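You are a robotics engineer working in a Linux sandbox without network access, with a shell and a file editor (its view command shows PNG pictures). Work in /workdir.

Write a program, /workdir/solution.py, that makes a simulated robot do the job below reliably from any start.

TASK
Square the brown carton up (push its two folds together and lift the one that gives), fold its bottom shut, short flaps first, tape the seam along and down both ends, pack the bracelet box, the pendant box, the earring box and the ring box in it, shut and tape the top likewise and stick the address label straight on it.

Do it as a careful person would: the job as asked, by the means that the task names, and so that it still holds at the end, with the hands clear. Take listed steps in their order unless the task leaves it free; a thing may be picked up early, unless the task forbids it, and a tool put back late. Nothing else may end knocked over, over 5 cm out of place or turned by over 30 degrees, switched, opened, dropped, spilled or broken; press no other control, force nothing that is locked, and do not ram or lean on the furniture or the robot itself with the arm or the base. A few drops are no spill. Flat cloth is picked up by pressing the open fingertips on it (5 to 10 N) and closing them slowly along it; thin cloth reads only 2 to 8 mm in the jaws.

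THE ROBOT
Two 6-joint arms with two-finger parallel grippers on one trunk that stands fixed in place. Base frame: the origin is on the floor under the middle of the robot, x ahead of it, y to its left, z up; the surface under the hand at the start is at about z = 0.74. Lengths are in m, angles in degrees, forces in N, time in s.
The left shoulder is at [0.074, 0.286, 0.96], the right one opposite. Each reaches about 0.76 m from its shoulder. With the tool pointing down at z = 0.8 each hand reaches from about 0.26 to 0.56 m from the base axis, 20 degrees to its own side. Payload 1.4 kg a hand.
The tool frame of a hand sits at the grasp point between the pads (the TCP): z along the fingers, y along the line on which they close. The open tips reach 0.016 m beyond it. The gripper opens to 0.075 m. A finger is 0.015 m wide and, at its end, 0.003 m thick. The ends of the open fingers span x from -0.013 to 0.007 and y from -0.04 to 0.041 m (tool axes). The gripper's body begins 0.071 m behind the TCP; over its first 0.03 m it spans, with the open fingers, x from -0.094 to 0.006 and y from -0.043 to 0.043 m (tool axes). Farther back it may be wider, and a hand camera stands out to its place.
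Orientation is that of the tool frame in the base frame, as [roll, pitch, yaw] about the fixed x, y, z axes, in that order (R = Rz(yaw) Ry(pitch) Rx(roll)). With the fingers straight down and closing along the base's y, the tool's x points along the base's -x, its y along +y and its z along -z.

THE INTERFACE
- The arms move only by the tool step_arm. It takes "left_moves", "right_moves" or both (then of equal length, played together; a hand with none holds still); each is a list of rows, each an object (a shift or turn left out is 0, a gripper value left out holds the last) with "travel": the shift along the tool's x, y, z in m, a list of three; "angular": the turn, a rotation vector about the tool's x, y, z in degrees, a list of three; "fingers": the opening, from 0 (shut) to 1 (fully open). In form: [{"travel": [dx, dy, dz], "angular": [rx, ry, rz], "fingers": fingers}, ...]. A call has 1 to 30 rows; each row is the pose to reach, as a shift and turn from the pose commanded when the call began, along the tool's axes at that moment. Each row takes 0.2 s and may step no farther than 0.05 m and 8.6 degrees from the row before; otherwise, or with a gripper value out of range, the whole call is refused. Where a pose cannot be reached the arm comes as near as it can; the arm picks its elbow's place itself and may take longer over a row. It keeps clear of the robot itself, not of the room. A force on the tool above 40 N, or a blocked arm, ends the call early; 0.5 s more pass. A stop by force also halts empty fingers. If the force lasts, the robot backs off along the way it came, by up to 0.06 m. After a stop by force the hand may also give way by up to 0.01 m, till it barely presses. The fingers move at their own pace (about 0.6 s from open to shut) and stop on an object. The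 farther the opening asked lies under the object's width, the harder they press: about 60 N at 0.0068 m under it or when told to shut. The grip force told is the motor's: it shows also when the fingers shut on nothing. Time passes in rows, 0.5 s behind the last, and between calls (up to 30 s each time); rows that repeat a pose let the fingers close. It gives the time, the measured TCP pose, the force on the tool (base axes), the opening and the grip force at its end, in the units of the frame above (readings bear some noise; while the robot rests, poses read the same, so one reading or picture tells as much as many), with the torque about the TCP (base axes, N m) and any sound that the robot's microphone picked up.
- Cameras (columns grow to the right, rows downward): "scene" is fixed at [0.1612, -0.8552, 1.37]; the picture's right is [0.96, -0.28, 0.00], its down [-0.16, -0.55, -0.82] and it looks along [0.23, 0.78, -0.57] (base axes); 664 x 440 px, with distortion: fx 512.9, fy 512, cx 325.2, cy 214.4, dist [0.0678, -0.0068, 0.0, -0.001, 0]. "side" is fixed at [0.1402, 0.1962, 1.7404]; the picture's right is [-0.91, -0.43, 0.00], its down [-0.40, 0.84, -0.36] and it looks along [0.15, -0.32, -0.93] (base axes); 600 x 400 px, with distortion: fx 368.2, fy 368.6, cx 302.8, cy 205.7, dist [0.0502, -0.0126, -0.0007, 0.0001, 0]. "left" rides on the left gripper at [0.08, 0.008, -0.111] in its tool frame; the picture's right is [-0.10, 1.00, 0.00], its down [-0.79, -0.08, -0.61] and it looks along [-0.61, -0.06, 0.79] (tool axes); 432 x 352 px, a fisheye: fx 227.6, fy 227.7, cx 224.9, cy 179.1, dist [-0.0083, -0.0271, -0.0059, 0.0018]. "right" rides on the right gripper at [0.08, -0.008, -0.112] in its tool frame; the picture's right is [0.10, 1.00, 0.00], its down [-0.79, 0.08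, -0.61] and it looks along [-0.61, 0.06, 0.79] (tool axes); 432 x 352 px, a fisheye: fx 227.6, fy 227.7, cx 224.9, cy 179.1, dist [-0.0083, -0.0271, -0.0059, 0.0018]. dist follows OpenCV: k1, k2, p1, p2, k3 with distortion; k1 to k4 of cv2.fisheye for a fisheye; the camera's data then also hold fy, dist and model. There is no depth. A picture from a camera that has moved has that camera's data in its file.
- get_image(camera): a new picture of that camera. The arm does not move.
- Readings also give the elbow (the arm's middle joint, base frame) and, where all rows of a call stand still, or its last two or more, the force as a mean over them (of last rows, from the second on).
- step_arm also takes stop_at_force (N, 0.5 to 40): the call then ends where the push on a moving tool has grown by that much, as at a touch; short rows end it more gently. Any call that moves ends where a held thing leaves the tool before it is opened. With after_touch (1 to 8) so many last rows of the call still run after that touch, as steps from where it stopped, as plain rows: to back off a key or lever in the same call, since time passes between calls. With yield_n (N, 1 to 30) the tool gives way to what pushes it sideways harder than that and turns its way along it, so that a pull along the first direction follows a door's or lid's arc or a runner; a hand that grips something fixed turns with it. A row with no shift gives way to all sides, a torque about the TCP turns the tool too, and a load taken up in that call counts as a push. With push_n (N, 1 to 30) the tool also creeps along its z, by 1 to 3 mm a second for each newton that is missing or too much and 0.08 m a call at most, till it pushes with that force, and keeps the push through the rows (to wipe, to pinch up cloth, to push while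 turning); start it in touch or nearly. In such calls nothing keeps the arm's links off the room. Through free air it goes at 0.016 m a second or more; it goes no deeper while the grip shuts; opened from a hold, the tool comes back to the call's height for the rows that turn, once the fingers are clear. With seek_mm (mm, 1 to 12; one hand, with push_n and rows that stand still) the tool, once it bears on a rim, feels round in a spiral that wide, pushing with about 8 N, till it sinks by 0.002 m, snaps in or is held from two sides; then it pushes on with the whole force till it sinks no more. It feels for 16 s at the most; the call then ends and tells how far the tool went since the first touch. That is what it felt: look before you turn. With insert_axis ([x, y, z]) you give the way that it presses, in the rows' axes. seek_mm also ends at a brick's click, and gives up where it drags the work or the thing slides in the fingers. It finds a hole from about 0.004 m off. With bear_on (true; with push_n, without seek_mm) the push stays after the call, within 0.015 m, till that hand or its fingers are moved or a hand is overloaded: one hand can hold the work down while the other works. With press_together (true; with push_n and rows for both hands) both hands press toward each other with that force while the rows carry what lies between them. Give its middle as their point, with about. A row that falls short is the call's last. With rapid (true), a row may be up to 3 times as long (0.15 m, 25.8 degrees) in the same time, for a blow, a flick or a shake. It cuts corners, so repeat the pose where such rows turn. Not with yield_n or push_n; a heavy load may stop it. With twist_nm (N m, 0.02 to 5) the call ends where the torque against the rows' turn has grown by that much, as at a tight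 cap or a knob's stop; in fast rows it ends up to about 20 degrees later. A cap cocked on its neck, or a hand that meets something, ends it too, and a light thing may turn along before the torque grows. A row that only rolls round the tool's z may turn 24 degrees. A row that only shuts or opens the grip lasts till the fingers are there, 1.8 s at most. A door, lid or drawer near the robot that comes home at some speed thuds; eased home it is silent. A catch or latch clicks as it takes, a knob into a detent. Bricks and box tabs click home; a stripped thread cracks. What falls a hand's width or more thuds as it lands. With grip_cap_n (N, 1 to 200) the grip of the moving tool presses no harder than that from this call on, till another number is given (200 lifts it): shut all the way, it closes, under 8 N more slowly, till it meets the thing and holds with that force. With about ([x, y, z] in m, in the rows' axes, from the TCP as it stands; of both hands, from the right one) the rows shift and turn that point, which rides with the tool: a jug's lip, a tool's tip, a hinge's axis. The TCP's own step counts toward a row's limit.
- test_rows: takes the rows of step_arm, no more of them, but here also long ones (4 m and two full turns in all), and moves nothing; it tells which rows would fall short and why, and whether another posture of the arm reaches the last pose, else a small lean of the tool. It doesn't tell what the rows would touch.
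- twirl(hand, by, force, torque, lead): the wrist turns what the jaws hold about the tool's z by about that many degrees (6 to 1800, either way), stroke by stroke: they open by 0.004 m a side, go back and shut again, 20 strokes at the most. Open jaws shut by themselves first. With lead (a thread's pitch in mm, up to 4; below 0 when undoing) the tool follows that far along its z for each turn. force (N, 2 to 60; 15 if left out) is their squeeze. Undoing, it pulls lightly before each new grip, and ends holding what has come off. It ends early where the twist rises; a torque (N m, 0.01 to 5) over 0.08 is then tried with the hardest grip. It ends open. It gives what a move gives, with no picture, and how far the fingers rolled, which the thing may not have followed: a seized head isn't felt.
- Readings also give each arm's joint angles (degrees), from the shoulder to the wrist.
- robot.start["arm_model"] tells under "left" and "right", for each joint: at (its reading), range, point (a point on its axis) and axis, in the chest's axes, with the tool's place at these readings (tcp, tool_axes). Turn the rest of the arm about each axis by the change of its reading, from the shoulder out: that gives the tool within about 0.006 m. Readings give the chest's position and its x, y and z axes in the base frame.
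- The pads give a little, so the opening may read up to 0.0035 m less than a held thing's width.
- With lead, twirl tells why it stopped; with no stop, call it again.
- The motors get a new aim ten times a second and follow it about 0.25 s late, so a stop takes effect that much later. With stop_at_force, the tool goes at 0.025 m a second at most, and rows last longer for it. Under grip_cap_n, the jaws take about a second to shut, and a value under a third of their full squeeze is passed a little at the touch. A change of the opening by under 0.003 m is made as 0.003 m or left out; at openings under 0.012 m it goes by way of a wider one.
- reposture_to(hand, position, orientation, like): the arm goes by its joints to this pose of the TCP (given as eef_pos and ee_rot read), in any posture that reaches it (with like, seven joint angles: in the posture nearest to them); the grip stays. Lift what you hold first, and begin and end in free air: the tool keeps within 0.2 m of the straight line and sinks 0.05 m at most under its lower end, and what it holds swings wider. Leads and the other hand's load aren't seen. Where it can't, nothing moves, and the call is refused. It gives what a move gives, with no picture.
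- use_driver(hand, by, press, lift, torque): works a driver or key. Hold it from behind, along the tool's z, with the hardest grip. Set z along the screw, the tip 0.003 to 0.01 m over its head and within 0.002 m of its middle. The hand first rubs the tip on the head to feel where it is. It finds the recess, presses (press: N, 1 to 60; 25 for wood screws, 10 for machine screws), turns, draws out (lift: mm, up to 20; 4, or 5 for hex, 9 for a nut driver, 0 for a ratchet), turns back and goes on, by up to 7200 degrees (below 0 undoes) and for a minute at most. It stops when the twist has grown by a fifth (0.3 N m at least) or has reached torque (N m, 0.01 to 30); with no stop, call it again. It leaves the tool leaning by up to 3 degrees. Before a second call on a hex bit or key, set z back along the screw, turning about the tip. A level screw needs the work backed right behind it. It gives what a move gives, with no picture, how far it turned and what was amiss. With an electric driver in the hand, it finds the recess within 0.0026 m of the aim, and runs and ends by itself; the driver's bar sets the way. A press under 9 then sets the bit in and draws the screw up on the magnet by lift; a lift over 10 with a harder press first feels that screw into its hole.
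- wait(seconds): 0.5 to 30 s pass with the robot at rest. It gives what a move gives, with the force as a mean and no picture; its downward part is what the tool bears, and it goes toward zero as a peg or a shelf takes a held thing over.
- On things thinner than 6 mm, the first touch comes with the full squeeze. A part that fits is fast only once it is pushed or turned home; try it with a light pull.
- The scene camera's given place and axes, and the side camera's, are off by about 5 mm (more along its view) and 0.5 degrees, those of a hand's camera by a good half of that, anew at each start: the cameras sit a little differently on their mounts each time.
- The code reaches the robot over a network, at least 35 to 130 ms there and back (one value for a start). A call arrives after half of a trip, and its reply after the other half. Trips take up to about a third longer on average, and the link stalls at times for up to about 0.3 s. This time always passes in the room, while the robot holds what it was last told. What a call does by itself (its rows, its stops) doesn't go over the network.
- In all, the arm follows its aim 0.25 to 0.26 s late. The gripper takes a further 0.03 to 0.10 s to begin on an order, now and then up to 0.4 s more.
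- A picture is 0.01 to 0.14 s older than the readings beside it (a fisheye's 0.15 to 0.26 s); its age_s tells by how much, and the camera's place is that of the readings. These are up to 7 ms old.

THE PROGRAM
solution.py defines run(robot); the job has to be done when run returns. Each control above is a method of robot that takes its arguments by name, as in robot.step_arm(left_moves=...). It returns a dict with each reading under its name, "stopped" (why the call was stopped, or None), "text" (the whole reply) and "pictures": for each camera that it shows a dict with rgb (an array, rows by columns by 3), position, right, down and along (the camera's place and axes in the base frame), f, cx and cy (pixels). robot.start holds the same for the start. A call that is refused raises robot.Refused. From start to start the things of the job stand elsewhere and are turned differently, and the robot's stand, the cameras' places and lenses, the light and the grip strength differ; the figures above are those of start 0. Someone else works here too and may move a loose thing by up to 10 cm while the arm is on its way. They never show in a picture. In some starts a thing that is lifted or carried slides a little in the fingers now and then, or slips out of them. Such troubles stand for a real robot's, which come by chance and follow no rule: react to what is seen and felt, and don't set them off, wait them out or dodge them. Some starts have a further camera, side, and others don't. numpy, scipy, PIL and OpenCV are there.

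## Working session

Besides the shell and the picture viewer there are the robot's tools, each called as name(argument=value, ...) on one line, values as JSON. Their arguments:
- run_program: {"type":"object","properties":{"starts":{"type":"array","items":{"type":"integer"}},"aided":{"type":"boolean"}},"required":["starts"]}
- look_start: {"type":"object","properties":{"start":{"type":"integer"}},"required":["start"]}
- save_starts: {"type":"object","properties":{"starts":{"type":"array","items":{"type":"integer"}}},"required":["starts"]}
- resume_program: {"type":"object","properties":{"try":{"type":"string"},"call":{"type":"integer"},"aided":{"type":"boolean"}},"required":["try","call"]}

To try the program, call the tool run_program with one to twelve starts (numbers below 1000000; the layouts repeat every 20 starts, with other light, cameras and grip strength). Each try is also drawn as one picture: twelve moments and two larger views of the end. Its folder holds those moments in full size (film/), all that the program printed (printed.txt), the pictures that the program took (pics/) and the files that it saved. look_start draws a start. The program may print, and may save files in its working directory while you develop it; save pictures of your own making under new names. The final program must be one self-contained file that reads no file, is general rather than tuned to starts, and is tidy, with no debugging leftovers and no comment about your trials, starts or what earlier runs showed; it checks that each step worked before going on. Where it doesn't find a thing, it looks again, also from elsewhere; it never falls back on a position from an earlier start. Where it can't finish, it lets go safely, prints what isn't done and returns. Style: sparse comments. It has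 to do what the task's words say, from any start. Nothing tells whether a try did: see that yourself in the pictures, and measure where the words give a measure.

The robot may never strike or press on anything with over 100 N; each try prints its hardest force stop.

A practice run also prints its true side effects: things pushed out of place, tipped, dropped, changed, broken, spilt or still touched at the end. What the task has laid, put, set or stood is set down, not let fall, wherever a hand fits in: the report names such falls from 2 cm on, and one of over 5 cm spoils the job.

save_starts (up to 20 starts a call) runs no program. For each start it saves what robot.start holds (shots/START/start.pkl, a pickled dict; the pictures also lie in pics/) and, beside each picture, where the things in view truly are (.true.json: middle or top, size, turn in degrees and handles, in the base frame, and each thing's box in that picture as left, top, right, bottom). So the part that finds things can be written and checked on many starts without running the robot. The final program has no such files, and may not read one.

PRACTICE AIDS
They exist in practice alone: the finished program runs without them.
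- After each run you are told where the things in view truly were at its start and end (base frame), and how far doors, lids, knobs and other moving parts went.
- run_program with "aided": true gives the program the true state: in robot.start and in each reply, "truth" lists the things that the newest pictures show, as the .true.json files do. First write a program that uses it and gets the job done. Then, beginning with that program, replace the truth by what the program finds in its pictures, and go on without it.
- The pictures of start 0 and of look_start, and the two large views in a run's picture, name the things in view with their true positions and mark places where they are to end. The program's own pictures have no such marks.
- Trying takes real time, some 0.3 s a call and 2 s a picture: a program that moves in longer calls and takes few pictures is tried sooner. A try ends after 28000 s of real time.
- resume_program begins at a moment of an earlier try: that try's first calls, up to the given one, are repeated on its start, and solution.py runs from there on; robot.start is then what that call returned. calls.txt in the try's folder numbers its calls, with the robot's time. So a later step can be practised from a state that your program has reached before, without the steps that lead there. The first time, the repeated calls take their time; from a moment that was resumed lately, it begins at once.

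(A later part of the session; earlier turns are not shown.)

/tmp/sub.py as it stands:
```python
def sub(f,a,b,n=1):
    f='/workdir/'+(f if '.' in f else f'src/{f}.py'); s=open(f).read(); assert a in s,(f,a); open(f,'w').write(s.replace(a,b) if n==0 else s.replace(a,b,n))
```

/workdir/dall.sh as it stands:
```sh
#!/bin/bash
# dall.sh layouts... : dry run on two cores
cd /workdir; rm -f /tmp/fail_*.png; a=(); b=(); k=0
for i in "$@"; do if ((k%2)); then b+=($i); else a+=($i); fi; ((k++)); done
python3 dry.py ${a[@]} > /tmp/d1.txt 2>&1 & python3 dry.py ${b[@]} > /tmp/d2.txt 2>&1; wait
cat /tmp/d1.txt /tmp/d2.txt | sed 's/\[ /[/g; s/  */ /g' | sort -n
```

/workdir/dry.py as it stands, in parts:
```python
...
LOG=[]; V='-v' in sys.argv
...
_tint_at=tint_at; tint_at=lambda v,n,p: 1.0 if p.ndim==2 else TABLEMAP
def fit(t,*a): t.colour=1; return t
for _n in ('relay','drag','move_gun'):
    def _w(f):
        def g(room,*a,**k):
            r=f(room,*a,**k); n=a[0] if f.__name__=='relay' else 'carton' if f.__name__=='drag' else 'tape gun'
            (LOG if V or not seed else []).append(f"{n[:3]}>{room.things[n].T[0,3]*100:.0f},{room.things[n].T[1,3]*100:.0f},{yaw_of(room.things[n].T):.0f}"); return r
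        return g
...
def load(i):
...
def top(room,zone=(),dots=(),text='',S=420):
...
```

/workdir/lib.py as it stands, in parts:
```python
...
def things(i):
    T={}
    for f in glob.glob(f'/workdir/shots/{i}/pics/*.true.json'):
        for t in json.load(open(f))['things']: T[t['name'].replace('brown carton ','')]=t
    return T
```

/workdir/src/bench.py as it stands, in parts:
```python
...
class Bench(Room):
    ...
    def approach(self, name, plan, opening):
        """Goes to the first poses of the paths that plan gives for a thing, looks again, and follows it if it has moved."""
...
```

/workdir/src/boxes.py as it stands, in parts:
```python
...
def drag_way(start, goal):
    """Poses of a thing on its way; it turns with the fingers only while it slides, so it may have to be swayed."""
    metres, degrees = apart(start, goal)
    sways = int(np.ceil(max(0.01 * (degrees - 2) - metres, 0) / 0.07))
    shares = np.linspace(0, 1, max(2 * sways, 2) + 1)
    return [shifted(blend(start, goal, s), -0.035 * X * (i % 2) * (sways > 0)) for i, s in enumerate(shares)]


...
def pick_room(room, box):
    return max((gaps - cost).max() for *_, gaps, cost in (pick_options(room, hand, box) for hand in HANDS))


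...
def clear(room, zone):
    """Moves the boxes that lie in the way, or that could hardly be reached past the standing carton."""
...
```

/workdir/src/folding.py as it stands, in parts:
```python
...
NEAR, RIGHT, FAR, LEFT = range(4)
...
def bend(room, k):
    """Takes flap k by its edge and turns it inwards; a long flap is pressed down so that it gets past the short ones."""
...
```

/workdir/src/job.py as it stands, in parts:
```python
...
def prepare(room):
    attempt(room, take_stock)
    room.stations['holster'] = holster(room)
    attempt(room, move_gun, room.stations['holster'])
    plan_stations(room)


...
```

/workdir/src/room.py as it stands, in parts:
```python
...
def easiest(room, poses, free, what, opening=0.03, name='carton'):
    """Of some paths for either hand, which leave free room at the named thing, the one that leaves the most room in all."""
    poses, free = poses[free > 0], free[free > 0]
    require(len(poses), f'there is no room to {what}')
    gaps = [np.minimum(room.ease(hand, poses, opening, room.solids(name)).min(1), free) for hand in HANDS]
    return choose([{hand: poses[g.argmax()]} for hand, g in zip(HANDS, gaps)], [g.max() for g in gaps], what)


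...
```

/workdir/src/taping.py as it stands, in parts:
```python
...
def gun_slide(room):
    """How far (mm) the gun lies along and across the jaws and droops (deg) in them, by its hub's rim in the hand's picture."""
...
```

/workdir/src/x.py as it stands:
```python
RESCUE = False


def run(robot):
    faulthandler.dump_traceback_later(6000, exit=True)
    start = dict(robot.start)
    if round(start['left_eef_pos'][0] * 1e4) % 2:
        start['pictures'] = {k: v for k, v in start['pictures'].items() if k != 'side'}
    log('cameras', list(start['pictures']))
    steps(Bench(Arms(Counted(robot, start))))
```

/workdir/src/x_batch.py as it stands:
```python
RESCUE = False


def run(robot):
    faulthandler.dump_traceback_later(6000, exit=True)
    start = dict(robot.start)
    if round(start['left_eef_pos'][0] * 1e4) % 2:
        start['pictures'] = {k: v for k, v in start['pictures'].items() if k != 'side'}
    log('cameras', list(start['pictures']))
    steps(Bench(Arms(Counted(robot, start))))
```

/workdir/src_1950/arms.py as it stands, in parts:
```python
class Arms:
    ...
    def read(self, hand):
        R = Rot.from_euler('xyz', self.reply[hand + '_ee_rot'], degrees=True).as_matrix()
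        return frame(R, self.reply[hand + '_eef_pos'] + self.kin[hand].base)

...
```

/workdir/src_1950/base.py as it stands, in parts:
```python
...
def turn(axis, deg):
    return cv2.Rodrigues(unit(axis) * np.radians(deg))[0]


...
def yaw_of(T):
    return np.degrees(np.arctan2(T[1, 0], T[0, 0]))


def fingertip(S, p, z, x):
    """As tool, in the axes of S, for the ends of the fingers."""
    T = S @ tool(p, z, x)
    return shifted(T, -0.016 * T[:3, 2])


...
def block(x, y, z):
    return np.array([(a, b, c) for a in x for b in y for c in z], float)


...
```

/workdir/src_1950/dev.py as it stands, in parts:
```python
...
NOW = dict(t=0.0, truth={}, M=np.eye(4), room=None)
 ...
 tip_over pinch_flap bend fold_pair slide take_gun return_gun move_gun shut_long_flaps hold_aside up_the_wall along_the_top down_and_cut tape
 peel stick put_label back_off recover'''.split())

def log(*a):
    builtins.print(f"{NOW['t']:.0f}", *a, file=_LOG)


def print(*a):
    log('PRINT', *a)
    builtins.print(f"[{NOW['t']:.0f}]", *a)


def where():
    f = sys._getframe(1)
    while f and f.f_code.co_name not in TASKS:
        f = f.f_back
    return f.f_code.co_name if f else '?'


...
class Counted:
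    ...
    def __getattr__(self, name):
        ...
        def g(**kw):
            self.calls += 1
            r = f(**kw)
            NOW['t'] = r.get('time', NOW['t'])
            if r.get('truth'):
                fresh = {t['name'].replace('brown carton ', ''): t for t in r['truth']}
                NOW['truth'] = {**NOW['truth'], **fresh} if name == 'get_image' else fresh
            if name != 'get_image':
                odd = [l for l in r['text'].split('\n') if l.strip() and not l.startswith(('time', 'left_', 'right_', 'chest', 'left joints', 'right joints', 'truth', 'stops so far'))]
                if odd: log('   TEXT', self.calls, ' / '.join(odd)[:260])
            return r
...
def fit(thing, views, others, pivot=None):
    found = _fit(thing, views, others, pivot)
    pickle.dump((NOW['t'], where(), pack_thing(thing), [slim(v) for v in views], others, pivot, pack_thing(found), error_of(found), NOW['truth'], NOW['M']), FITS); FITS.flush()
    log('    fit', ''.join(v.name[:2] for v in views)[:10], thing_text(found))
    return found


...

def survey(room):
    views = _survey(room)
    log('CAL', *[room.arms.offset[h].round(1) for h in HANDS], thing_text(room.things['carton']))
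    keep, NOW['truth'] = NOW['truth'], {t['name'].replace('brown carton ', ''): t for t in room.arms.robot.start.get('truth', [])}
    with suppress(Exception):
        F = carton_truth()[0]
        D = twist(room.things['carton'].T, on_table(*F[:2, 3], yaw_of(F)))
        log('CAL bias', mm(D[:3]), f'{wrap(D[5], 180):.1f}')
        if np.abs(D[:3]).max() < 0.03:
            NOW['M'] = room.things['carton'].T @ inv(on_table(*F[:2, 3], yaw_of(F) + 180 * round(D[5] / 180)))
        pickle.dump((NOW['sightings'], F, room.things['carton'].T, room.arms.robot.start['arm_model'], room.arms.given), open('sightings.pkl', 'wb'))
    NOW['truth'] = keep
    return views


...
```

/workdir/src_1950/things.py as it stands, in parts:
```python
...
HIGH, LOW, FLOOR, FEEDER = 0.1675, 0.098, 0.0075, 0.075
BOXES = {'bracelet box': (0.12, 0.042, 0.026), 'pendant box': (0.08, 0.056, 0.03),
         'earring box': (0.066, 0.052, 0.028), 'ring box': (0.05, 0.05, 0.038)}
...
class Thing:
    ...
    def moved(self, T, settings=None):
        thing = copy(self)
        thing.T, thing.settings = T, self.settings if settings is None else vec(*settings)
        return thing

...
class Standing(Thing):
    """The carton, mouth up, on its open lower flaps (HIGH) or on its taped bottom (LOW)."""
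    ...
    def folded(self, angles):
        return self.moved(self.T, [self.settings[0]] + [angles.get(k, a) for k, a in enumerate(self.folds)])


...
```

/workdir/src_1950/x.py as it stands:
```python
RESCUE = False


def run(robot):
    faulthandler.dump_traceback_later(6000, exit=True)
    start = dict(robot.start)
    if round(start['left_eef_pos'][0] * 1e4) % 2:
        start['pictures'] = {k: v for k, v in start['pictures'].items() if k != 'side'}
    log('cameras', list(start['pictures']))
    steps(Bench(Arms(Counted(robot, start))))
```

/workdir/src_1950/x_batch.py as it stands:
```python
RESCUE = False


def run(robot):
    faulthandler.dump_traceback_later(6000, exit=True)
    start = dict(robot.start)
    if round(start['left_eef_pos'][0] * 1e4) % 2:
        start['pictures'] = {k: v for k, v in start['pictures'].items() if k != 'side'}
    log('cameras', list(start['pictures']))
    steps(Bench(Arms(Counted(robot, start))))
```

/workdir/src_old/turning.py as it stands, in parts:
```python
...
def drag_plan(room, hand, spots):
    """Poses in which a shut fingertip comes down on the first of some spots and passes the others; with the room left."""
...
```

```bash
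cd /workdir; cat src/boxes.py
```

```text
# Place in the carton (x, y), height of release, and how the hand holds and leans the box (tilt, shift, lean).
SLOTS = {'bracelet box': (-0.03, 0.033, 0.008, 14, -0.006, 24), 'pendant box': (-0.045, -0.021, 0.015, 13, -0.008, -19),
         'earring box': (0.048, -0.025, 0.016, 13, -0.012, -20), 'ring box': (0.062, 0.028, 0.012, 21, -0.006, 24)}


def box_grip(box, yaw, tilt, shift, lean=0):
    """Tool pose, seen from a box, with the jaws across its upper half."""
    R = turn(X, lean) @ turn(Y, -tilt)
    return fingertip(frame(turn(Z, yaw)), (shift, 0, box.size[2] - 0.014), R @ -Z, R @ X)


def box_turns(box):
    return range(0, 360, 90 if box.size[0] == box.size[1] else 180)


def packing_grips(box):
    return np.array([box_grip(box, yaw, *SLOTS[box.name][3:5]) for yaw in box_turns(box)])


def table_poses(poses):
    """From poses at a box on the table: those well above it, just above it and at it."""
    poses = np.repeat(poses[..., None, :, :], 3, -3)
    poses[..., 0, :3, 3] += 0.05 * Z - 0.02 * poses[..., 0, :3, 2]
    poses[..., 1, :3, 3] += 0.03 * Z
    return poses


def reachable(room, hand, poses, box):
    """Room for a hand at table poses (any leading shape) round a box."""
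    return room.ease(hand, table_poses(poses), 0.075, room.solids(box.name), behind=0.0).min(-1)


def at_packing(room):
    """The room as it will be when the carton stands ready for packing."""
    later = copy(room)
    if isinstance(room.things['carton'], Lying):
        later.things = {**room.things, 'carton': Standing(room.stations['packing'], LOW)}
    return later


def packing_room(room, box, places):
    return reachable(at_packing(room), 'right', places[..., None, :, :] @ packing_grips(box), box).max(-1)


def free_places(room, box, zone=()):
    """Poses for a box on the table, clear of other things and of zone, and how well the right hand could pack it from each."""
    spots = block(np.arange(0.235, 0.67, 0.025), np.arange(-0.7, 0.28, 0.025), range(0, 180, 30))
    places = np.array([on_table(*spot) for spot in spots])
    pts = carried(places, skin(box.extent()))
    gun = [(T, half + 0.035) for T, half in room.things['tape gun'].bulk()]
    zone = [(T, half - 0.009) for T, half in zone]
    places = places[(gap_to(pts, [*room.solids(box.name), *gun, *zone]).min(-1) > 0.022) & (room.inside(pts).min(-1) > 0.015)]
    ease = packing_room(room, box, places)
    keep = (ease > 0.008) | (places[:, 0, 3] < 0.55) | (places[:, 1, 3] > 0.1)
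    return places[keep], ease[keep]


def pick_options(room, hand, box):
    """Grips on a box, the pose at which each is best taken, the room that it leaves and its cost."""
    shifts = np.unique(np.clip((-0.025, 0, 0.025), *max(box.size[0] / 2 - 0.028, 0) * vec(-1, 1)))
    holds, leans = block(box_turns(box), range(-50, 51, 10), shifts), (0, -12, 12, -24, 24, -33, 33)
    grips = np.array([[box_grip(box, *hold, lean) for lean in leans] for hold in holds])
    gaps = np.minimum(reachable(room, hand, box.T @ grips, box), 0.014)
    cost = np.abs(leans) / 5000 + np.abs(holds) @ [[0], [1 / 12000], [1 / 12]]
    best = range(len(holds)), (gaps - cost).argmax(1)
    return grips[:, 0], box.T @ grips[best], gaps[best], cost[best]


def relay_plan(room, box, places, worth=0.0):
    """The best hand, pose, grip and place (of some, with their worth) to move a box, and the room that they leave."""
    places, worth = np.concatenate([places, places @ frame(turn(Z, 180))]), np.tile(worth + np.zeros(len(places)), 2)
    options, costs = [], []
    for hand in HANDS:
        grips, picks, gaps, cost = pick_options(room, hand, box)
        for i in np.argsort(cost - gaps)[:8]:
            slack = room.arms.solve(hand, table_poses(places @ grips[i]))[1].min(-1)
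            ranked = np.argsort(-worth - np.minimum(leeway(slack), 0.014))[:1 + (slack > -7).sum()]
            likely = np.r_[ranked[:15], ranked[15::1 + len(ranked) // 25]]
            least = np.minimum(reachable(room, hand, places[likely] @ grips[i], box), gaps[i])
            options += [(hand, picks[i], grips[i], place, gap) for place, gap in zip(places[likely], least)]
            costs += list(0.6 * cost[i] - worth[likely])
    return choose(options, [option[-1] for option in options], f'move the {box.name}', costs)


def halfway_plan(room, box):
    """As relay_plan, to a place between the arms, from which the other hand can carry on."""
    places = free_places(room, box)[0]
    places = places[np.abs(places[:, 1, 3]) < 0.11]
    grips = np.array([box_grip(box, *hold) for hold in block(box_turns(box), range(-45, 46, 15), (0,))])
    both = np.min([reachable(room, hand, places[:, None] @ grips, box).max(-1) for hand in HANDS], axis=0)
    return relay_plan(room, box, places[both > 0], np.minimum(both[both > 0], 0.015) / 2)


def drag_way(start, goal):
    """Poses of a thing on its way; it turns with the fingers only while it slides, so it may have to be swayed."""
    metres, degrees = apart(start, goal)
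    sways = int(np.ceil(max(0.01 * (degrees - 2) - metres, 0) / 0.07))
    shares = np.linspace(0, 1, max(2 * sways, 2) + 1)
    return [shifted(blend(start, goal, s), -0.035 * X * (i % 2) * (sways > 0)) for i, s in enumerate(shares)]


def drag(room, name, goal, spots, opening, force):
    """Slides a thing to goal under the fingertips of one hand, which press on it at one of some spots."""

    def plan(thing):
        turns = [turn(Z, bearing) @ turn(Y, lean) for bearing in range(0, 360, 15) for lean in (-24, -12, 0, 12, 24)]
        grips = np.array([fingertip(np.eye(4), spot, R @ -Z, R @ -X) for spot in spots for R in turns])
        poses = np.array([thing.T, *drag_way(thing.T, goal), goal]) @ grips[:, None]
        poses[:, (0, -1), 2, 3] += 0.05
        aside = np.linalg.norm((grips[:, :3, 3] - spots.mean(0))[:, :2], axis=1)
        return easiest(room, poses, 0.012 - aside / 20, f'drag the {name}', opening, name)

    arms = room.arms
    thing, paths = room.approach(name, plan, opening)
    (hand, path), = paths.items()
    arms.go(**{hand: shifted(path[1], 0.015 * Z)}, speed=0.06, hold=1)
    arms.settle(hand)
    arms.go(**{hand: path[1]}, speed=0.04, hold=1)
    arms.press(**{hand: force})
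    for A, B in zip(path[1:], path[2:-1]):
        arms.go(**{hand: B}, speed=0.04, hold=1, push={hand: force * (0.4 * unit(B[:3, 3] - A[:3, 3]) - Z)})
    room.things[name] = thing.moved(goal)
    arms.press(**{hand: 0})
    arms.go(**{hand: path[-1]}, speed=0.08, hold=1)


def pick_room(room, box):
    return max((gaps - cost).max() for *_, gaps, cost in (pick_options(room, hand, box) for hand in HANDS))


def free_up(room, name):
    """Slides a box into the open, if the jaws could hardly get round it where it lies."""
    for _ in range(2):
        box = room.things[name]
        now = pick_room(room, box)
        if now > 0.001 + 0.004 * room.misses[name]:
            return
        ways = np.array([[shifted(box.T, d * turn(Z, a) @ X) for d in (0, 0.02, 0.04)] for a in range(0, 360, 30)])
        pts = carried(ways, skin(box.extent(), 0.01))
        gaps = gap_to(pts, room.solids(name)).min(-1)
        goals = ways[(gaps[:, 1:].min(1) > np.minimum(gaps[:, 0], 0.008)) & (room.inside(pts[:, -1]).min(-1) > 0.005), -1]
        gains = [pick_room(room, box.moved(goal)) - now for goal in goals]
        if max(gains, default=0) < 0.003:
            return
        drag(room, name, goals[np.argmax(gains)], block((-0.008, 0.008), (-0.005, 0.005), box.size[2:]), 0.02, 8)
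        see_box(room, name)


def take(room, name, plan):
    """Picks a box up; plan gives the hand, its pose, its grip and anything more, and what it last gave is returned."""
    arms, plans = room.arms, []

    def paths(box):
        plans.append(plan(box))
        return {plans[-1][0]: table_poses(plans[-1][1])}

    box, path = room.approach(name, paths, 0.075)
    hand, _, grip = plans[-1][:3]
    above, near, pose = path[hand]
    room.misses[name] += 1
    arms.go(**{hand: near}, speed=0.08, hold=1)
    arms.settle(hand)
    require(arms.pose(hand)[2, 3] < near[2, 3] + 0.008, f'the hand does not get down to the {name}')
    arms.go(**{hand: pose}, speed=0.05, hold=1)
    arms.grip(hand, 0, most=40)
    require(arms.holds(hand, box.size[1]), f'the {name} was missed')
    room.misses[name] = 0
    room.attach(hand, box, grip)
    arms.go(**{hand: above}, speed=0.08, hold=1)
    require(arms.holds(hand, box.size[1]), f'the {name} has slipped')
    return plans[-1]


def put(room, hand, place):
    arms, (box, grip) = room.arms, room.held[hand]
    above, near, pose = table_poses(place @ grip)
    room.travel(hand, above)
    require(arms.holds(hand, box.size[1]), f'the {box.name} has slipped')
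    sunk = TABLE - at(pose @ inv(room.seen_grip(hand)), box.extent()[0])[:, 2].min()
    pose = shifted(pose, max(sunk - 0.002, 0) * Z)
    arms.go(**{hand: shifted(pose, 0.015 * Z)}, speed=0.08, hold=1)
    arms.settle(hand)
    arms.go(**{hand: pose}, speed=0.04, hold=1)
    arms.grip(hand, 0.075)
    room.detach(hand)
    arms.go(**{hand: [near, above]}, speed=0.1, hold=1)


def relay(room, name, zone=(), for_packing=False):
    """Moves a box out of zone, and if it can be, or must be, to where the right hand can pack it from."""

    def plan(box):
        places, ease = free_places(room, box, zone)
        keep = ease > 0.008 if for_packing and (ease > 0.008).any() else ease > -1
        worth = (np.clip(ease, -0.01, 0.025) - 0.025) / 12 - np.linalg.norm(places[:, :2, 3] - box.T[:2, 3], axis=1) / 300
        options = []
        with suppress(Failed):
            options.append(relay_plan(room, box, places[keep], worth[keep]))
        if not options or options[0][-1] < 0.003 and abs(box.T[1, 3]) > 0.11:
            with suppress(Failed):
                options.append(halfway_plan(room, box))
        return choose(options, [option[-1] for option in options], f'move the {name}', 0.003 * np.arange(len(options)))

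    free_up(room, name)
    hand, _, _, place, _ = take(room, name, plan)
    put(room, hand, place)
    see_box(room, name, hand)


def moving_room(room, box, zone=()):
    with suppress(Failed):
        return relay_plan(room, box, free_places(room, box, zone)[0])[-1]
    return -1


def see_box(room, name, *hands):
    """Finds a box, on whichever face it lies."""
    a, b, c = BOXES[name]
    return room.see(name, *hands, instead=[Box(name, room.things[name].T, s) for s in ((a, b, c), (a, c, b), (b, c, a))])


def clear(room, zone):
    """Moves the boxes that lie in the way, or that could hardly be reached past the standing carton."""
    for name in [name for name in BOXES if name in room.things] * 3:
        box = room.things[name] if room.glimpse(name) else see_box(room, name)
        gap = gap_to(at(box.T, skin(box.extent(), 0.01)), zone).min()
        behind = box.T[0, 3] > 0.38 and packing_room(room, box, box.T) < 0.01
        if gap < -0.012 or (gap < 0.006 or behind and moving_room(at_packing(room), box) < 0.008) and moving_room(room, box, zone) > -1:
            relay(room, name, zone)


def stow(room):
    """Lowers the box in the right hand into the carton, leaning, so that hand and camera pass between the flaps."""
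    arms, (box, grip) = room.arms, room.held['right']
    x, y, fall, tilt, shift, lean = SLOTS[box.name]
    place = frame(turn(X, lean) @ turn(Z, 90 - 90 * np.sign(x)), (x, y, 0)) @ frame(p=-box.size[2] / 2 * Z)
    place[2, 3] += FLOOR + fall - at(place, box.extent()[0])[:, 2].min()
    pose = place @ box_grip(box, 0, tilt, shift)
    upright = tool(*(pose[:3, i] * (1, 0, 1) for i in (3, 2, 0)))
    way = [shifted(upright, 0.17 * Z), shifted(upright, 0.09 * Z), shifted(pose, 0.03 * Z), pose]
    carton, paths = room.approach('carton', lambda carton: dict(right=[carton.T @ T for T in way]), None)
    require(arms.holds('right', box.size[1]), f'the {box.name} has slipped')
    meant, held = (at(inv(carton.T) @ paths['right'][-1] @ inv(g), box.extent()[0]) for g in (grip, room.seen_grip('right')))
    slid = vec((meant - held)[:, 0].mean(), 0, max(meant[:, 2].min() - held[:, 2].min(), 0))
    require(np.abs(slid).max() < 0.016, f'the {box.name} has slid in the fingers')
    way = [shifted(T, carton.T[:3, :3] @ slid) for T in paths['right']]
    for T in way[1:3]:
        arms.go(right=T, speed=0.07, hold=1)
        arms.correct('right')
    arms.go(right=way[3], speed=0.04, hold=1)
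    require(close(arms.pose('right'), way[3], 0.014, 6), f'the {box.name} does not go in')
    arms.grip('right', box.size[1] + 0.008)
    room.detach('right')
    del room.things[box.name]
    arms.go(right=way[2], speed=0.06)
    arms.go(right=way[1::-1], speed=0.1, hold=1)


def in_carton(room, name):
    """Whether the right hand, which is over the carton, sees the named box in it."""
    spots = at(room.things['carton'].T, block(np.arange(-0.08, 0.081, 0.01), np.arange(-0.05, 0.051, 0.01), (0.035,)))
    view = room.pictures('right')[-1]
    return np.nansum(pixels(tint(view, name), view.project(spots)) > 0.4) >= 4


def pack(room, name):
    def plan(box):
        grips = packing_grips(box)
        grip = choose(grips, reachable(room, 'right', box.T @ grips, box), f'take the {name}')
        return 'right', box.T @ grip, grip

    if name in room.things:
        box = see_box(room, name)
        for _ in range(3):
            if packing_room(room, box, box.T) < 0.005 + 0.003 * room.misses[name]:
                relay(room, name, for_packing=True)
                box = room.things[name]
        take(room, name, plan)
        stow(room)
        if not in_carton(room, name):
            room.things[name] = box
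            raise Failed(f'the {name} is not in the carton')
```

```bash
cd /workdir; python3 - <<'E'
s=open('dry.py').read()
s=s.replace("def fit(t,*a): t.colour=1; return t","def fit(t,*a): t.colour=1; t.share=1; t.doubt=0; return t\ngun_slide=lambda r: np.zeros(3)")
s=s.replace("n=a[0] if f.__name__=='relay' else 'carton' if f.__name__=='drag' else 'tape gun'","n=a[0] if f.__name__ in('relay','drag') else 'tape gun'")
s=s.replace("""f"{n[:3]}>{room""","""f"{'DRAG'*(f.__name__=='drag')}{n[:3]}>{room""")
open('dry.py','w').write(s)
s=open('src/dev.py').read()
s=s.replace("peel stick put_label back_off recover","peel stick put_label back_off recover free_up lift_gun gun_slide fold_far_flap")
s=s.replace("def survey(room):\n","def gun_slide(room, _f=gun_slide):\n    p = _f(room); log(' gunslide', where(), p.round(1)); return p\n\n\ndef survey(room):\n")
open('src/dev.py','w').write(s)
E
time ./dall.sh $(seq 0 19)
```

```text
0 [0.32 -0.18] sim 994s cpu 21s tap>39,-52,15 bra>41,23,60 ear>26,-0,-90 DRAGcar>46,-13,-100 bra>26,-23,90 pen>26,17,150 tap>39,-50,10
1 [0.48 -0.1 ] sim 62s cpu 71s tap>49,-53,25 [drag the earring box -85] <square: there is no room to drag the earring box@plan> FAILED square the carton up
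2 [0.32 -0.08] sim 993s cpu 20s tap>37,-52,14 bra>39,10,60 DRAGcar>48,-13,-105 bra>26,-28,-90 pen>26,-3,60 ear>31,20,-0 tap>37,-46,14
3 [0.35 -0.16] sim 1011s cpu 21s tap>40,-53,17 bra>41,15,-120 DRAGcar>48,-14,-105 bra>26,-28,90 pen>29,15,150 ear>38,7,150 rin>24,5,-180 tap>42,-51,2
4 [0.36 -0.13] sim 1038s cpu 16s tap>42,-59,12 bra>31,10,120 ear>43,5,150 DRAGcar>46,-24,-105 pen>31,10,-60 rin>34,20,-150 tap>44,-49,-8
5 [0.46 -0.12] sim 961s cpu 13s tap>53,-53,27 bra>61,-30,-120 pen>53,-30,60 ear>36,-35,150 tap>55,-49,7
6 [0.46 -0.02] sim 75s cpu 63s tap>46,-49,25 [move the earring box 1] [drag the earring box -46] <square: there is no room to drag the earring box@plan> FAILED square the carton up
7 [0.34 -0.14] sim 1034s cpu 20s tap>37,-58,8 bra>43,18,-150 [move the earring box -4] [move the earring box 1] DRAGear>38,4,-83 ear>38,5,-30 DRAGcar>45,-20,-100 bra>26,-0,-120 pen>26,2,-120 tap>41,-46,3
8 [0.42 -0.17] sim 1052s cpu 21s tap>41,-60,10 bra>28,5,-90 pen>46,20,-90 DRAGcar>48,-22,-105 bra>28,-27,90 pen>51,-30,-120 ear>34,18,120 rin>39,10,-120 tap>45,-52,5
9 [0.38 -0.04] sim 1020s cpu 18s tap>38,-48,18 bra>58,-32,-120 ear>36,15,-0 DRAGcar>48,-8,-105 pen>28,-0,60 rin>26,15,150 tap>38,-40,-2
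10 [0.34 -0.16] sim 991s cpu 16s tap>43,-64,18 bra>34,20,-180 DRAGcar>46,-26,-105 bra>31,20,-180 ear>36,10,150 rin>23,5,-180 tap>43,-56,18
11 [0.42 -0.17] sim 1063s cpu 17s tap>41,-60,11 bra>44,3,150 rin>31,3,-0 DRAGcar>48,-22,-105 pen>31,18,120 ear>33,18,180 rin>33,3,30 tap>45,-52,6
12 [0.4 -0.07] sim 1022s cpu 22s tap>42,-52,22 bra>39,12,-60 DRAGcar>46,-8,-80 pen>33,17,-180 ear>33,17,0 rin>28,10,-30 tap>44,-38,17
13 [0.32 -0.07] sim 1069s cpu 20s tap>36,-52,9 bra>34,12,-30 pen>48,28,60 DRAGcar>46,-13,-100 pen>29,10,-60 ear>29,13,120 rin>24,18,-30 tap>36,-42,4
14 [0.33 -0.2 ] sim 989s cpu 15s tap>42,-57,15 bra>26,18,150 ear>24,-53,-150 rin>24,0,-60 DRAGcar>48,-20,-105 pen>34,8,150 tap>46,-55,-10
15 [0.37 -0.06] sim 991s cpu 19s tap>39,-53,21 bra>34,27,60 rin>26,-45,-120 DRAGcar>46,-11,-100 bra>26,-0,-120 pen>26,15,150 tap>39,-43,21
16 [0.36 -0.17] sim 987s cpu 16s tap>40,-60,10 bra>43,18,30 ear>38,5,150 DRAGcar>46,-22,-100 bra>53,-30,90 rin>33,18,-90 [fold a flap 1] tap>40,-52,5
17 [0.47 -0.13] sim 983s cpu 12s tap>47,-55,20 bra>61,-30,60 pen>54,-30,-120 ear>36,13,120 rin>36,18,120 tap>51,-49,20
18 [0.37 -0.05] sim 996s cpu 17s tap>38,-50,15 bra>26,-40,90 rin>23,10,60 DRAGcar>48,-5,-105 pen>36,15,-60 ear>33,17,-60 tap>44,-34,5
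19 [0.45 -0.12] sim 967s cpu 12s tap>50,-53,25 pen>36,10,-30 bra>61,-30,-120 ear>39,8,150 rin>39,15,-150 tap>50,-45,5
real	3m49.318s
user	7m21.195s
sys	0m7.232s
```

```bash
cd /workdir; cat src/room.py; cat > /tmp/t1.py <<'E'
import sys; sys.argv=['x']
exec(open('/workdir/dry.py').read().split("if __name__")[0])
for i in (1,6,7):
    room=load(i)
    print(i,{n:(t.T[:2,3].round(3).tolist(),round(yaw_of(t.T))) for n,t in room.things.items()})
    for n in BOXES: print(n, round(pick_room(room,room.things[n])*1e3,1), end='; ')
    print()
    cv2.imwrite(f'/tmp/top{i}.png',top(room,text=str(i)))
cv2.imwrite('/workdir/v/a.png',np.hstack([cv2.imread(f'/tmp/top{i}.png') for i in (1,6,7)]))
E
python3 /tmp/t1.py
```

```text
PLATFORM = solid(frame(p=(-0.04, 0, 0.43)), 0.43, 1.0, 0.89)
TABLETOP = solid(frame(p=(0.6, 0, TABLE - 0.05)), 1.0, 2.0, 0.1)
SKINS = {w: skin(hand_shape(w)) for w in (0.0, 0.03, 0.055, 0.075)}
PARKS = dict(left=[vec(-27, -5, 108, 77, 63, -18), vec(-78, -28, 110, 76, 48, -90)],
             right=[vec(-25, -12, 82, 72, 64, -80), vec(-80, -30, 118, 66, 46, -92)])


def hand_skin(opening, behind=-1.0):
    pts = SKINS[min(SKINS, key=lambda w: abs(w - opening))]
    return pts[pts[:, 2] < -behind]


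def arm_balls(links):
    """Centres of balls, 0.04 in radius, along the forearm and round the wrist."""
    forearm = [links[..., 2, :] + s * (links[..., 3, :] - links[..., 2, :]) for s in (0, 0.25, 0.5, 0.75)]
    return np.concatenate([np.stack(forearm, -2), links[..., 3:, :]], -2)


def other(hand):
    return HANDS[1 - HANDS.index(hand)]


def leeway(slack):
    """Degrees left to the nearest joint limit, counted as room (m); a few too many can be made up for."""
    return np.interp(slack, (-100, -8, -7, 0, 25), (-0.4, -0.01, -0.0039, 0, 0.1))


def choose(options, gaps, what, cost=0.0):
    """The option that leaves the most room (m), less its cost."""
    gaps = np.asarray(gaps)
    require((gaps > -0.004).any(), f'there is no room to {what}')
    return options[int(np.argmax(np.where(gaps > -0.004, gaps - cost, -1)))]


def easiest(room, poses, free, what, opening=0.03, name='carton'):
    """Of some paths for either hand, which leave free room at the named thing, the one that leaves the most room in all."""
    poses, free = poses[free > 0], free[free > 0]
    require(len(poses), f'there is no room to {what}')
    gaps = [np.minimum(room.ease(hand, poses, opening, room.solids(name)).min(1), free) for hand in HANDS]
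    return choose([{hand: poses[g.argmax()]} for hand, g in zip(HANDS, gaps)], [g.max() for g in gaps], what)


class Room:
    """What is known to stand where, and ways for the arms between it."""

    def __init__(self, arms):
        self.arms, self.things, self.held = arms, {}, {}
        self.load = dict.fromkeys(HANDS, np.zeros((0, 3)))
        work = block(np.linspace(0.3, 0.53, 5), np.linspace(-0.35, 0.2, 8), (0.75, 0.9))
        hidden = lambda hand, q: sum(hits(T[:3, 3], work, self.arm(hand, q)).mean() for T in arms.fixed.values())
        self.parking = {h: far if hidden(h, far) < hidden(h, near) - 0.12 else near for h, (near, far) in PARKS.items()}

    def solids(self, *skip):
        return [s for name, thing in self.things.items() if name not in skip for s in thing.bulk()]

    def attach(self, hand, thing, grip):
        """Notes that a hand holds a thing; grip is the tool's pose seen from it."""
        self.things.pop(thing.name, None)
        self.held[hand], self.load[hand] = (thing, grip), at(inv(grip), skin(thing.extent()))

    def detach(self, hand):
        """Notes that what a hand held now lies on the table under it."""
        thing, grip = self.held.pop(hand)
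        T = self.arms.pose(hand) @ inv(grip)
        self.things[thing.name] = thing.moved(on_table(*T[:2, 3], yaw_of(T)))
        self.load[hand], self.arms.load[hand], self.arms.tip[hand] = np.zeros((0, 3)), (0.0, Z), 0.016 * Z

    def arm(self, hand, q=None, opening=None):
        """Blocks round an arm and what it holds."""
        T, links = self.arms.kin[hand].posed(self.arms.aim[hand] if q is None else q)
        pieces = hand_shape(self.arms.width(hand) if opening is None else opening)
        blocks = [around(T, p) for p in pieces + [self.load[hand]] if len(p)]
        for i, j in ((0, 1), (2, 3), (3, 4), (4, 5)):
            link = links[j] - links[i]
            blocks.append(solid(tool((links[i] + links[j]) / 2, link, Y + 0.3 * X), 0.07, 0.07, np.linalg.norm(link) + 0.07))
        return blocks

    def gaps(self, hand, q, opening, solids, work=(), behind=0.02):
        """Room (m) at joint angles: to limits, robot, solids, and, but for the fingertips, to table and work."""
        kin = self.arms.kin[hand]
        T, links = kin.posed(q)
        motors = q - self.arms.offset[hand]
        slack = np.minimum(motors - kin.limits[:, 0], kin.limits[:, 1] - motors).min(-1)
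        whole, rest = np.vstack([hand_skin(opening), self.load[hand]]), hand_skin(opening, behind)
        return np.min([leeway(slack), gap_to(carried(T, whole), solids).min(-1),
                       gap_to(carried(kin.posed(motors)[0], hand_skin(opening)) - kin.base, [PLATFORM]).min(-1) + 0.005,
                       gap_to(carried(T, rest), [TABLETOP, *work]).min(-1),
                       gap_to(arm_balls(links), [TABLETOP, *solids, *work], 0.1).min(-1) - 0.04,
                       gap_to(arm_balls(links), [PLATFORM], 0.1).min(-1) - 0.025], axis=0)

    def ease(self, hand, T, opening, solids, work=(), behind=0.02):
        """As gaps, for poses; those out of reach are not looked into."""
        q, slack = self.arms.solve(hand, T)
        gap, near = leeway(slack), slack > -7
        gap[near] = np.minimum(gap[near], self.gaps(hand, q[near], opening, solids, work, behind))
        return gap

    def route(self, hand, goal, opening, margin=0.035):
        """Joint angles to pass on a short way to goal that keeps off everything."""
        arms, start = self.arms, self.arms.aim[hand]
        solids = self.solids() + self.arm(other(hand)) + [TABLETOP]
        ends = arms.kin[hand].posed(np.array([start, goal]))[0]
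        moves = [(up * Z - back * T[:3, 2], T) for T in ends for up, back in ((0.05, 0), (0.12, 0), (0.2, 0), (0, 0.05), (0.06, 0.08))]
        near, slack = arms.solve(hand, np.array([shifted(T, d) for d, T in moves]))
        rng = np.random.default_rng(0)
        mix = rng.uniform(0, 1, (120, 1)) * (goal - start) + start + rng.normal(0, 1, (120, 6)) * (12, 14, 14, 20, 12, 12) - (0, 15, 0, 10, 0, 0)
        nodes = np.vstack([near[slack > 1], PARKS[hand][0], mix])
        nodes = np.vstack([start, goal, nodes[self.gaps(hand, nodes, opening, solids) > 0.01][:45]])
        weight = vec(1.3, 1.3, 1, 0.7, 0.7, 0.4)
        cost = np.linalg.norm((nodes[:, None] - nodes) * weight, axis=-1) + 8
        tight = np.minimum(self.gaps(hand, nodes[:2], opening, solids), margin) - 0.003
        known = {}
        for _ in range(250):
            before = dijkstra(cost, indices=1, return_predecessors=True)[1]
            way = [0]
            for _ in nodes:
                if way[-1] != 1:
                    way.append(before[way[-1]])
            fresh = [(i, j) for i, j in zip(way, way[1:]) if (min(i, j), max(i, j)) not in known]
            if not fresh:
                break
            for i, j in fresh:
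                q = np.linspace(nodes[i], nodes[j], 3 + int(cost[i, j] / 4))
                away = np.linalg.norm((q[:, None] - nodes[:2]) * weight, axis=-1)
                short = np.minimum(margin, (tight + away / 1500).min(1)) - self.gaps(hand, q, opening, solids)
                known[min(i, j), max(i, j)] = short.max()
                cost[i, j] = cost[j, i] = cost[i, j] + 20000 * max(short.max(), 0)
        worst = max(known.get((min(i, j), max(i, j)), 1.0) for i, j in zip(way, way[1:]))
        require(worst < margin - 0.005, f'the {hand} arm finds no free way')
        return list(nodes[way[1:]])

    def travel(self, hand, goal, fingers=None, rate=45.0):
        """Takes an arm through free air to a pose or to joint angles."""
        arms = self.arms
        q = goal if goal.ndim == 1 else arms.nearest(hand, goal)
        opening = max(arms.width(hand), fingers or 0)
        arms.swing(rate, fingers, hold=1, **{hand: self.route(hand, q, opening)})

    def park(self, hands=HANDS):
        for hand in hands:
            if np.abs(self.arms.aim[hand] - self.parking[hand]).max() > 3:
                self.travel(hand, self.parking[hand], rate=55)
1 {'carton': ([0.479, -0.097], -118), 'tape gun': ([0.493, -0.429], 15), 'label': ([0.603, 0.129], 11), 'feeder': ([0.603, 0.129], 11), 'bracelet box': ([0.665, -0.213], 64), 'pendant box': ([0.36, 0.153], -139), 'earring box': ([0.668, -0.007], -119), 'ring box': ([0.441, 0.302], 41)}
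bracelet box 7.9; pendant box 14.0; earring box -5.7; ring box 14.0; 
6 {'carton': ([0.465, -0.02], -90), 'tape gun': ([0.501, -0.371], 5), 'label': ([0.597, 0.183], -1), 'feeder': ([0.597, 0.183], -1), 'bracelet box': ([0.647, -0.183], 74), 'pendant box': ([0.446, 0.216], -89), 'earring box': ([0.628, 0.05], 53), 'ring box': ([0.332, 0.187], 105)}
bracelet box 7.7; pendant box 14.0; earring box -3.2; ring box 14.0; 
7 {'carton': ([0.34, -0.139], -98), 'tape gun': ([0.409, -0.456], 3), 'label': ([0.5, 0.055], -1), 'feeder': ([0.5, 0.055], -1), 'bracelet box': ([0.544, -0.09], -156), 'pendant box': ([0.288, 0.217], -84), 'earring box': ([0.422, 0.039], -83), 'ring box': ([0.311, 0.108], -140)}
bracelet box 12.3; pendant box 14.0; earring box -5.9; ring box 14.0; 
```

View /workdir/v/a.png

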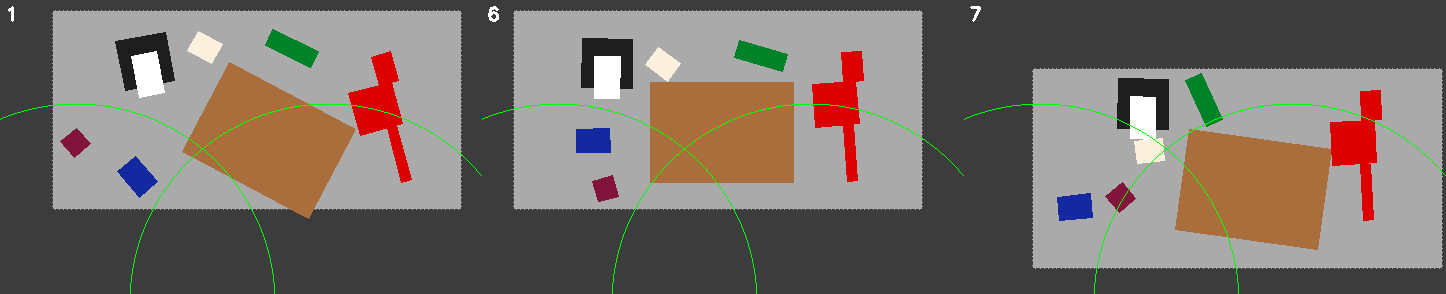

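```bash
cd /workdir; cat > /tmp/e2.py <<'E'
exec(open('/tmp/sub.py').read())
sub('boxes','''def drag(room, name, goal, spots, opening, force):
    """Slides a thing to goal under the fingertips of one hand, which press on it at one of some spots."""

    def plan(thing):
        turns = [turn(Z, bearing) @ turn(Y, lean) for bearing in range(0, 360, 15) for lean in (-24, -12, 0, 12, 24)]
        grips = np.array([fingertip(np.eye(4), spot, R @ -Z, R @ -X) for spot in spots for R in turns])
        poses = np.array([thing.T, *drag_way(thing.T, goal), goal]) @ grips[:, None]
        poses[:, (0, -1), 2, 3] += 0.05
        aside = np.linalg.norm((grips[:, :3, 3] - spots.mean(0))[:, :2], axis=1)
        return easiest(room, poses, 0.012 - aside / 20, f'drag the {name}', opening, name)

    arms = room.arms
    thing, paths = room.approach(name, plan, opening)
''','''def drag_plan(room, thing, goal, spots, opening):
    turns = [turn(Z, bearing) @ turn(Y, lean) for bearing in range(0, 360, 15) for lean in (-24, -12, 0, 12, 24)]
    grips = np.array([fingertip(np.eye(4), spot, R @ -Z, R @ -X) for spot in spots for R in turns])
    poses = np.array([thing.T, *drag_way(thing.T, goal), goal]) @ grips[:, None]
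    poses[:, (0, -1), 2, 3] += 0.05
    aside = np.linalg.norm((grips[:, :3, 3] - spots.mean(0))[:, :2], axis=1)
    return easiest(room, poses, 0.012 - aside / 20, f'drag the {thing.name}', opening, thing.name)


def drag(room, name, goal, spots, opening, force):
    """Slides a thing to goal under the fingertips of one hand, which press on it at one of some spots."""
    arms = room.arms
    thing, paths = room.approach(name, lambda thing: drag_plan(room, thing, goal, spots, opening), opening)
''')
sub('boxes','''        gains = [pick_room(room, box.moved(goal)) - now for goal in goals]
        if max(gains, default=0) < 0.003:
            return
        drag(room, name, goals[np.argmax(gains)], block((-0.008, 0.008), (-0.005, 0.005), box.size[2:]), 0.02, 8)
''','''        spots, gains = block((-0.008, 0.008), (-0.005, 0.005), box.size[2:]), np.zeros(len(goals))
        for i, goal in enumerate(goals):
            with suppress(Failed):
                drag_plan(room, box, goal, spots, 0.02)
                gains[i] = pick_room(room, box.moved(goal)) - now
        if gains.max(initial=0) < 0.003:
            return
        drag(room, name, goals[gains.argmax()], spots, 0.02, 8)
''')
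E
python3 /tmp/e2.py; time ./dall.sh 1 6 7 107 207 101
```

```text
1 [0.48 -0.1 ] sim 989s cpu 21s tap>49,-53,25 [drag the earring box -123] [drag the earring box -104] [drag the earring box -85] [drag the earring box -78] [drag the earring box -89] [drag the earring box -133] ear>34,-48,90 DRAGcar>48,-11,-105 bra>61,-27,60 pen>36,15,120 rin>36,17,-60 tap>49,-43,15
6 [0.46 -0.02] sim 1039s cpu 21s tap>46,-49,25 [move the earring box 1] [drag the earring box -69] [drag the earring box -30] [drag the earring box -46] [drag the earring box -67] ear>36,28,90 DRAGcar>46,-8,-90 bra>46,5,-30 pen>43,7,150 ear>43,7,150 rin>33,17,90 tap>50,-37,5
7 [0.34 -0.14] sim 1034s cpu 20s tap>37,-58,8 bra>43,18,-150 [move the earring box -4] [move the earring box 1] DRAGear>38,4,-83 ear>38,5,-30 DRAGcar>45,-20,-100 bra>26,-0,-120 pen>26,2,-120 tap>41,-46,3
101 [0.48 -0.1 ] sim 994s cpu 22s [drag the earring box -123] [drag the earring box -104] [drag the earring box -77] [drag the earring box -70] [drag the earring box -89] [drag the earring box -132]
107 [0.34 -0.14] sim 1035s cpu 19s [move the earring box -4] [move the earring box 1]
207 [0.34 -0.14] sim 1034s cpu 20s [move the earring box -4] [move the earring box 1] [fold a flap -3]
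real	1m2.876s
user	2m1.987s
sys	0m1.709s
```

```bash
cd /workdir; for d in runs/080_*; do f=$(ls -tr $d/ck_*.pkl | head -1); echo $d $(stat -c %y $f | cut -c12-19) $(stat -c %y $d/log.txt | cut -c12-19) $(tail -1 $d/log.txt | cut -c1-40); done; nproc
cat > /tmp/t2.py <<'E'
import sys; sys.argv=['x','-v']
exec(open('/workdir/dry.py').read().split("if __name__")[0])
for i in (5,16):
  for H in (HIGH,LOW):
    room=load(i); take_stock=lambda r:None
    prepare(room)
    for n in BOXES: del room.things[n]
    room.things['carton']=Standing(room.stations['folding'],H).folded({NEAR:38,FAR:30,LEFT:80,RIGHT:80})
    LOG.clear()
    try: bend(room,FAR)
    except Failed as e: print(e)
    print(i,H,LOG)
E
python3 /tmp/t2.py
```

```text
runs/080_start21 18:42:48 19:02:54 759 == end call 443 cpu 111 K(455,-190,6
runs/080_start22 18:41:17 19:24:34 1418 == end call 880 cpu 54 K(402,-181,5
runs/080_start23 18:41:17 19:23:48 1361 == end call 864 cpu 47 K(400,-165,5
runs/080_start25 18:41:15 18:56:22 522 == end call 323 cpu 23 K(453,-84,119
runs/080_start27 18:42:49 18:49:36 231 == end call 155 cpu 34 K(332,-204,6)
runs/080_start29 18:41:15 18:46:52 197 == end call 125 cpu 30
runs/080_start31 18:42:03 19:31:28 1614 == end call 1030 cpu 48 K(400,-174,
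runs/080_start32 18:42:48 19:26:36 1399 == end call 919 cpu 58 K(398,-167,5
runs/080_start34 18:42:02 19:16:39 1191 == end call 743 cpu 39 K(331,-134,5
runs/080_start36 18:42:49 19:06:39 811 == end call 486 cpu 39 K(352,16,99)
runs/080_start38 18:42:03 19:12:16 1015 == end call 700 cpu 45 K(399,-142,5
runs/080_start39 18:42:03 19:37:56 1818 == end call 1152 cpu 42 K(436,-173,
2
5 0.1675 ['[fold a flap 7]']
5 0.098 ['[fold a flap 4]']
16 0.1675 ['[fold a flap 7]']
16 0.098 ['[fold a flap 7]']
```

```bash
cd /workdir; python3 - <<'E'
s=open('src/dev.py').read()
s=s.replace("            self.calls += 1\n","            if NOW['t'] > 1750 and name != 'wait': raise TimeoutError\n            self.calls += 1\n")
open('src/dev.py','w').write(s)
E
cp src/x_batch.py src/x.py; ./mk.sh $(cat PARTS) dev x; python3 -m pyflakes solution.py 2>/dev/null | head; python3 -c "
import solution" ; rm -f log.txt fits.pkl
```

```text
(no output)
```

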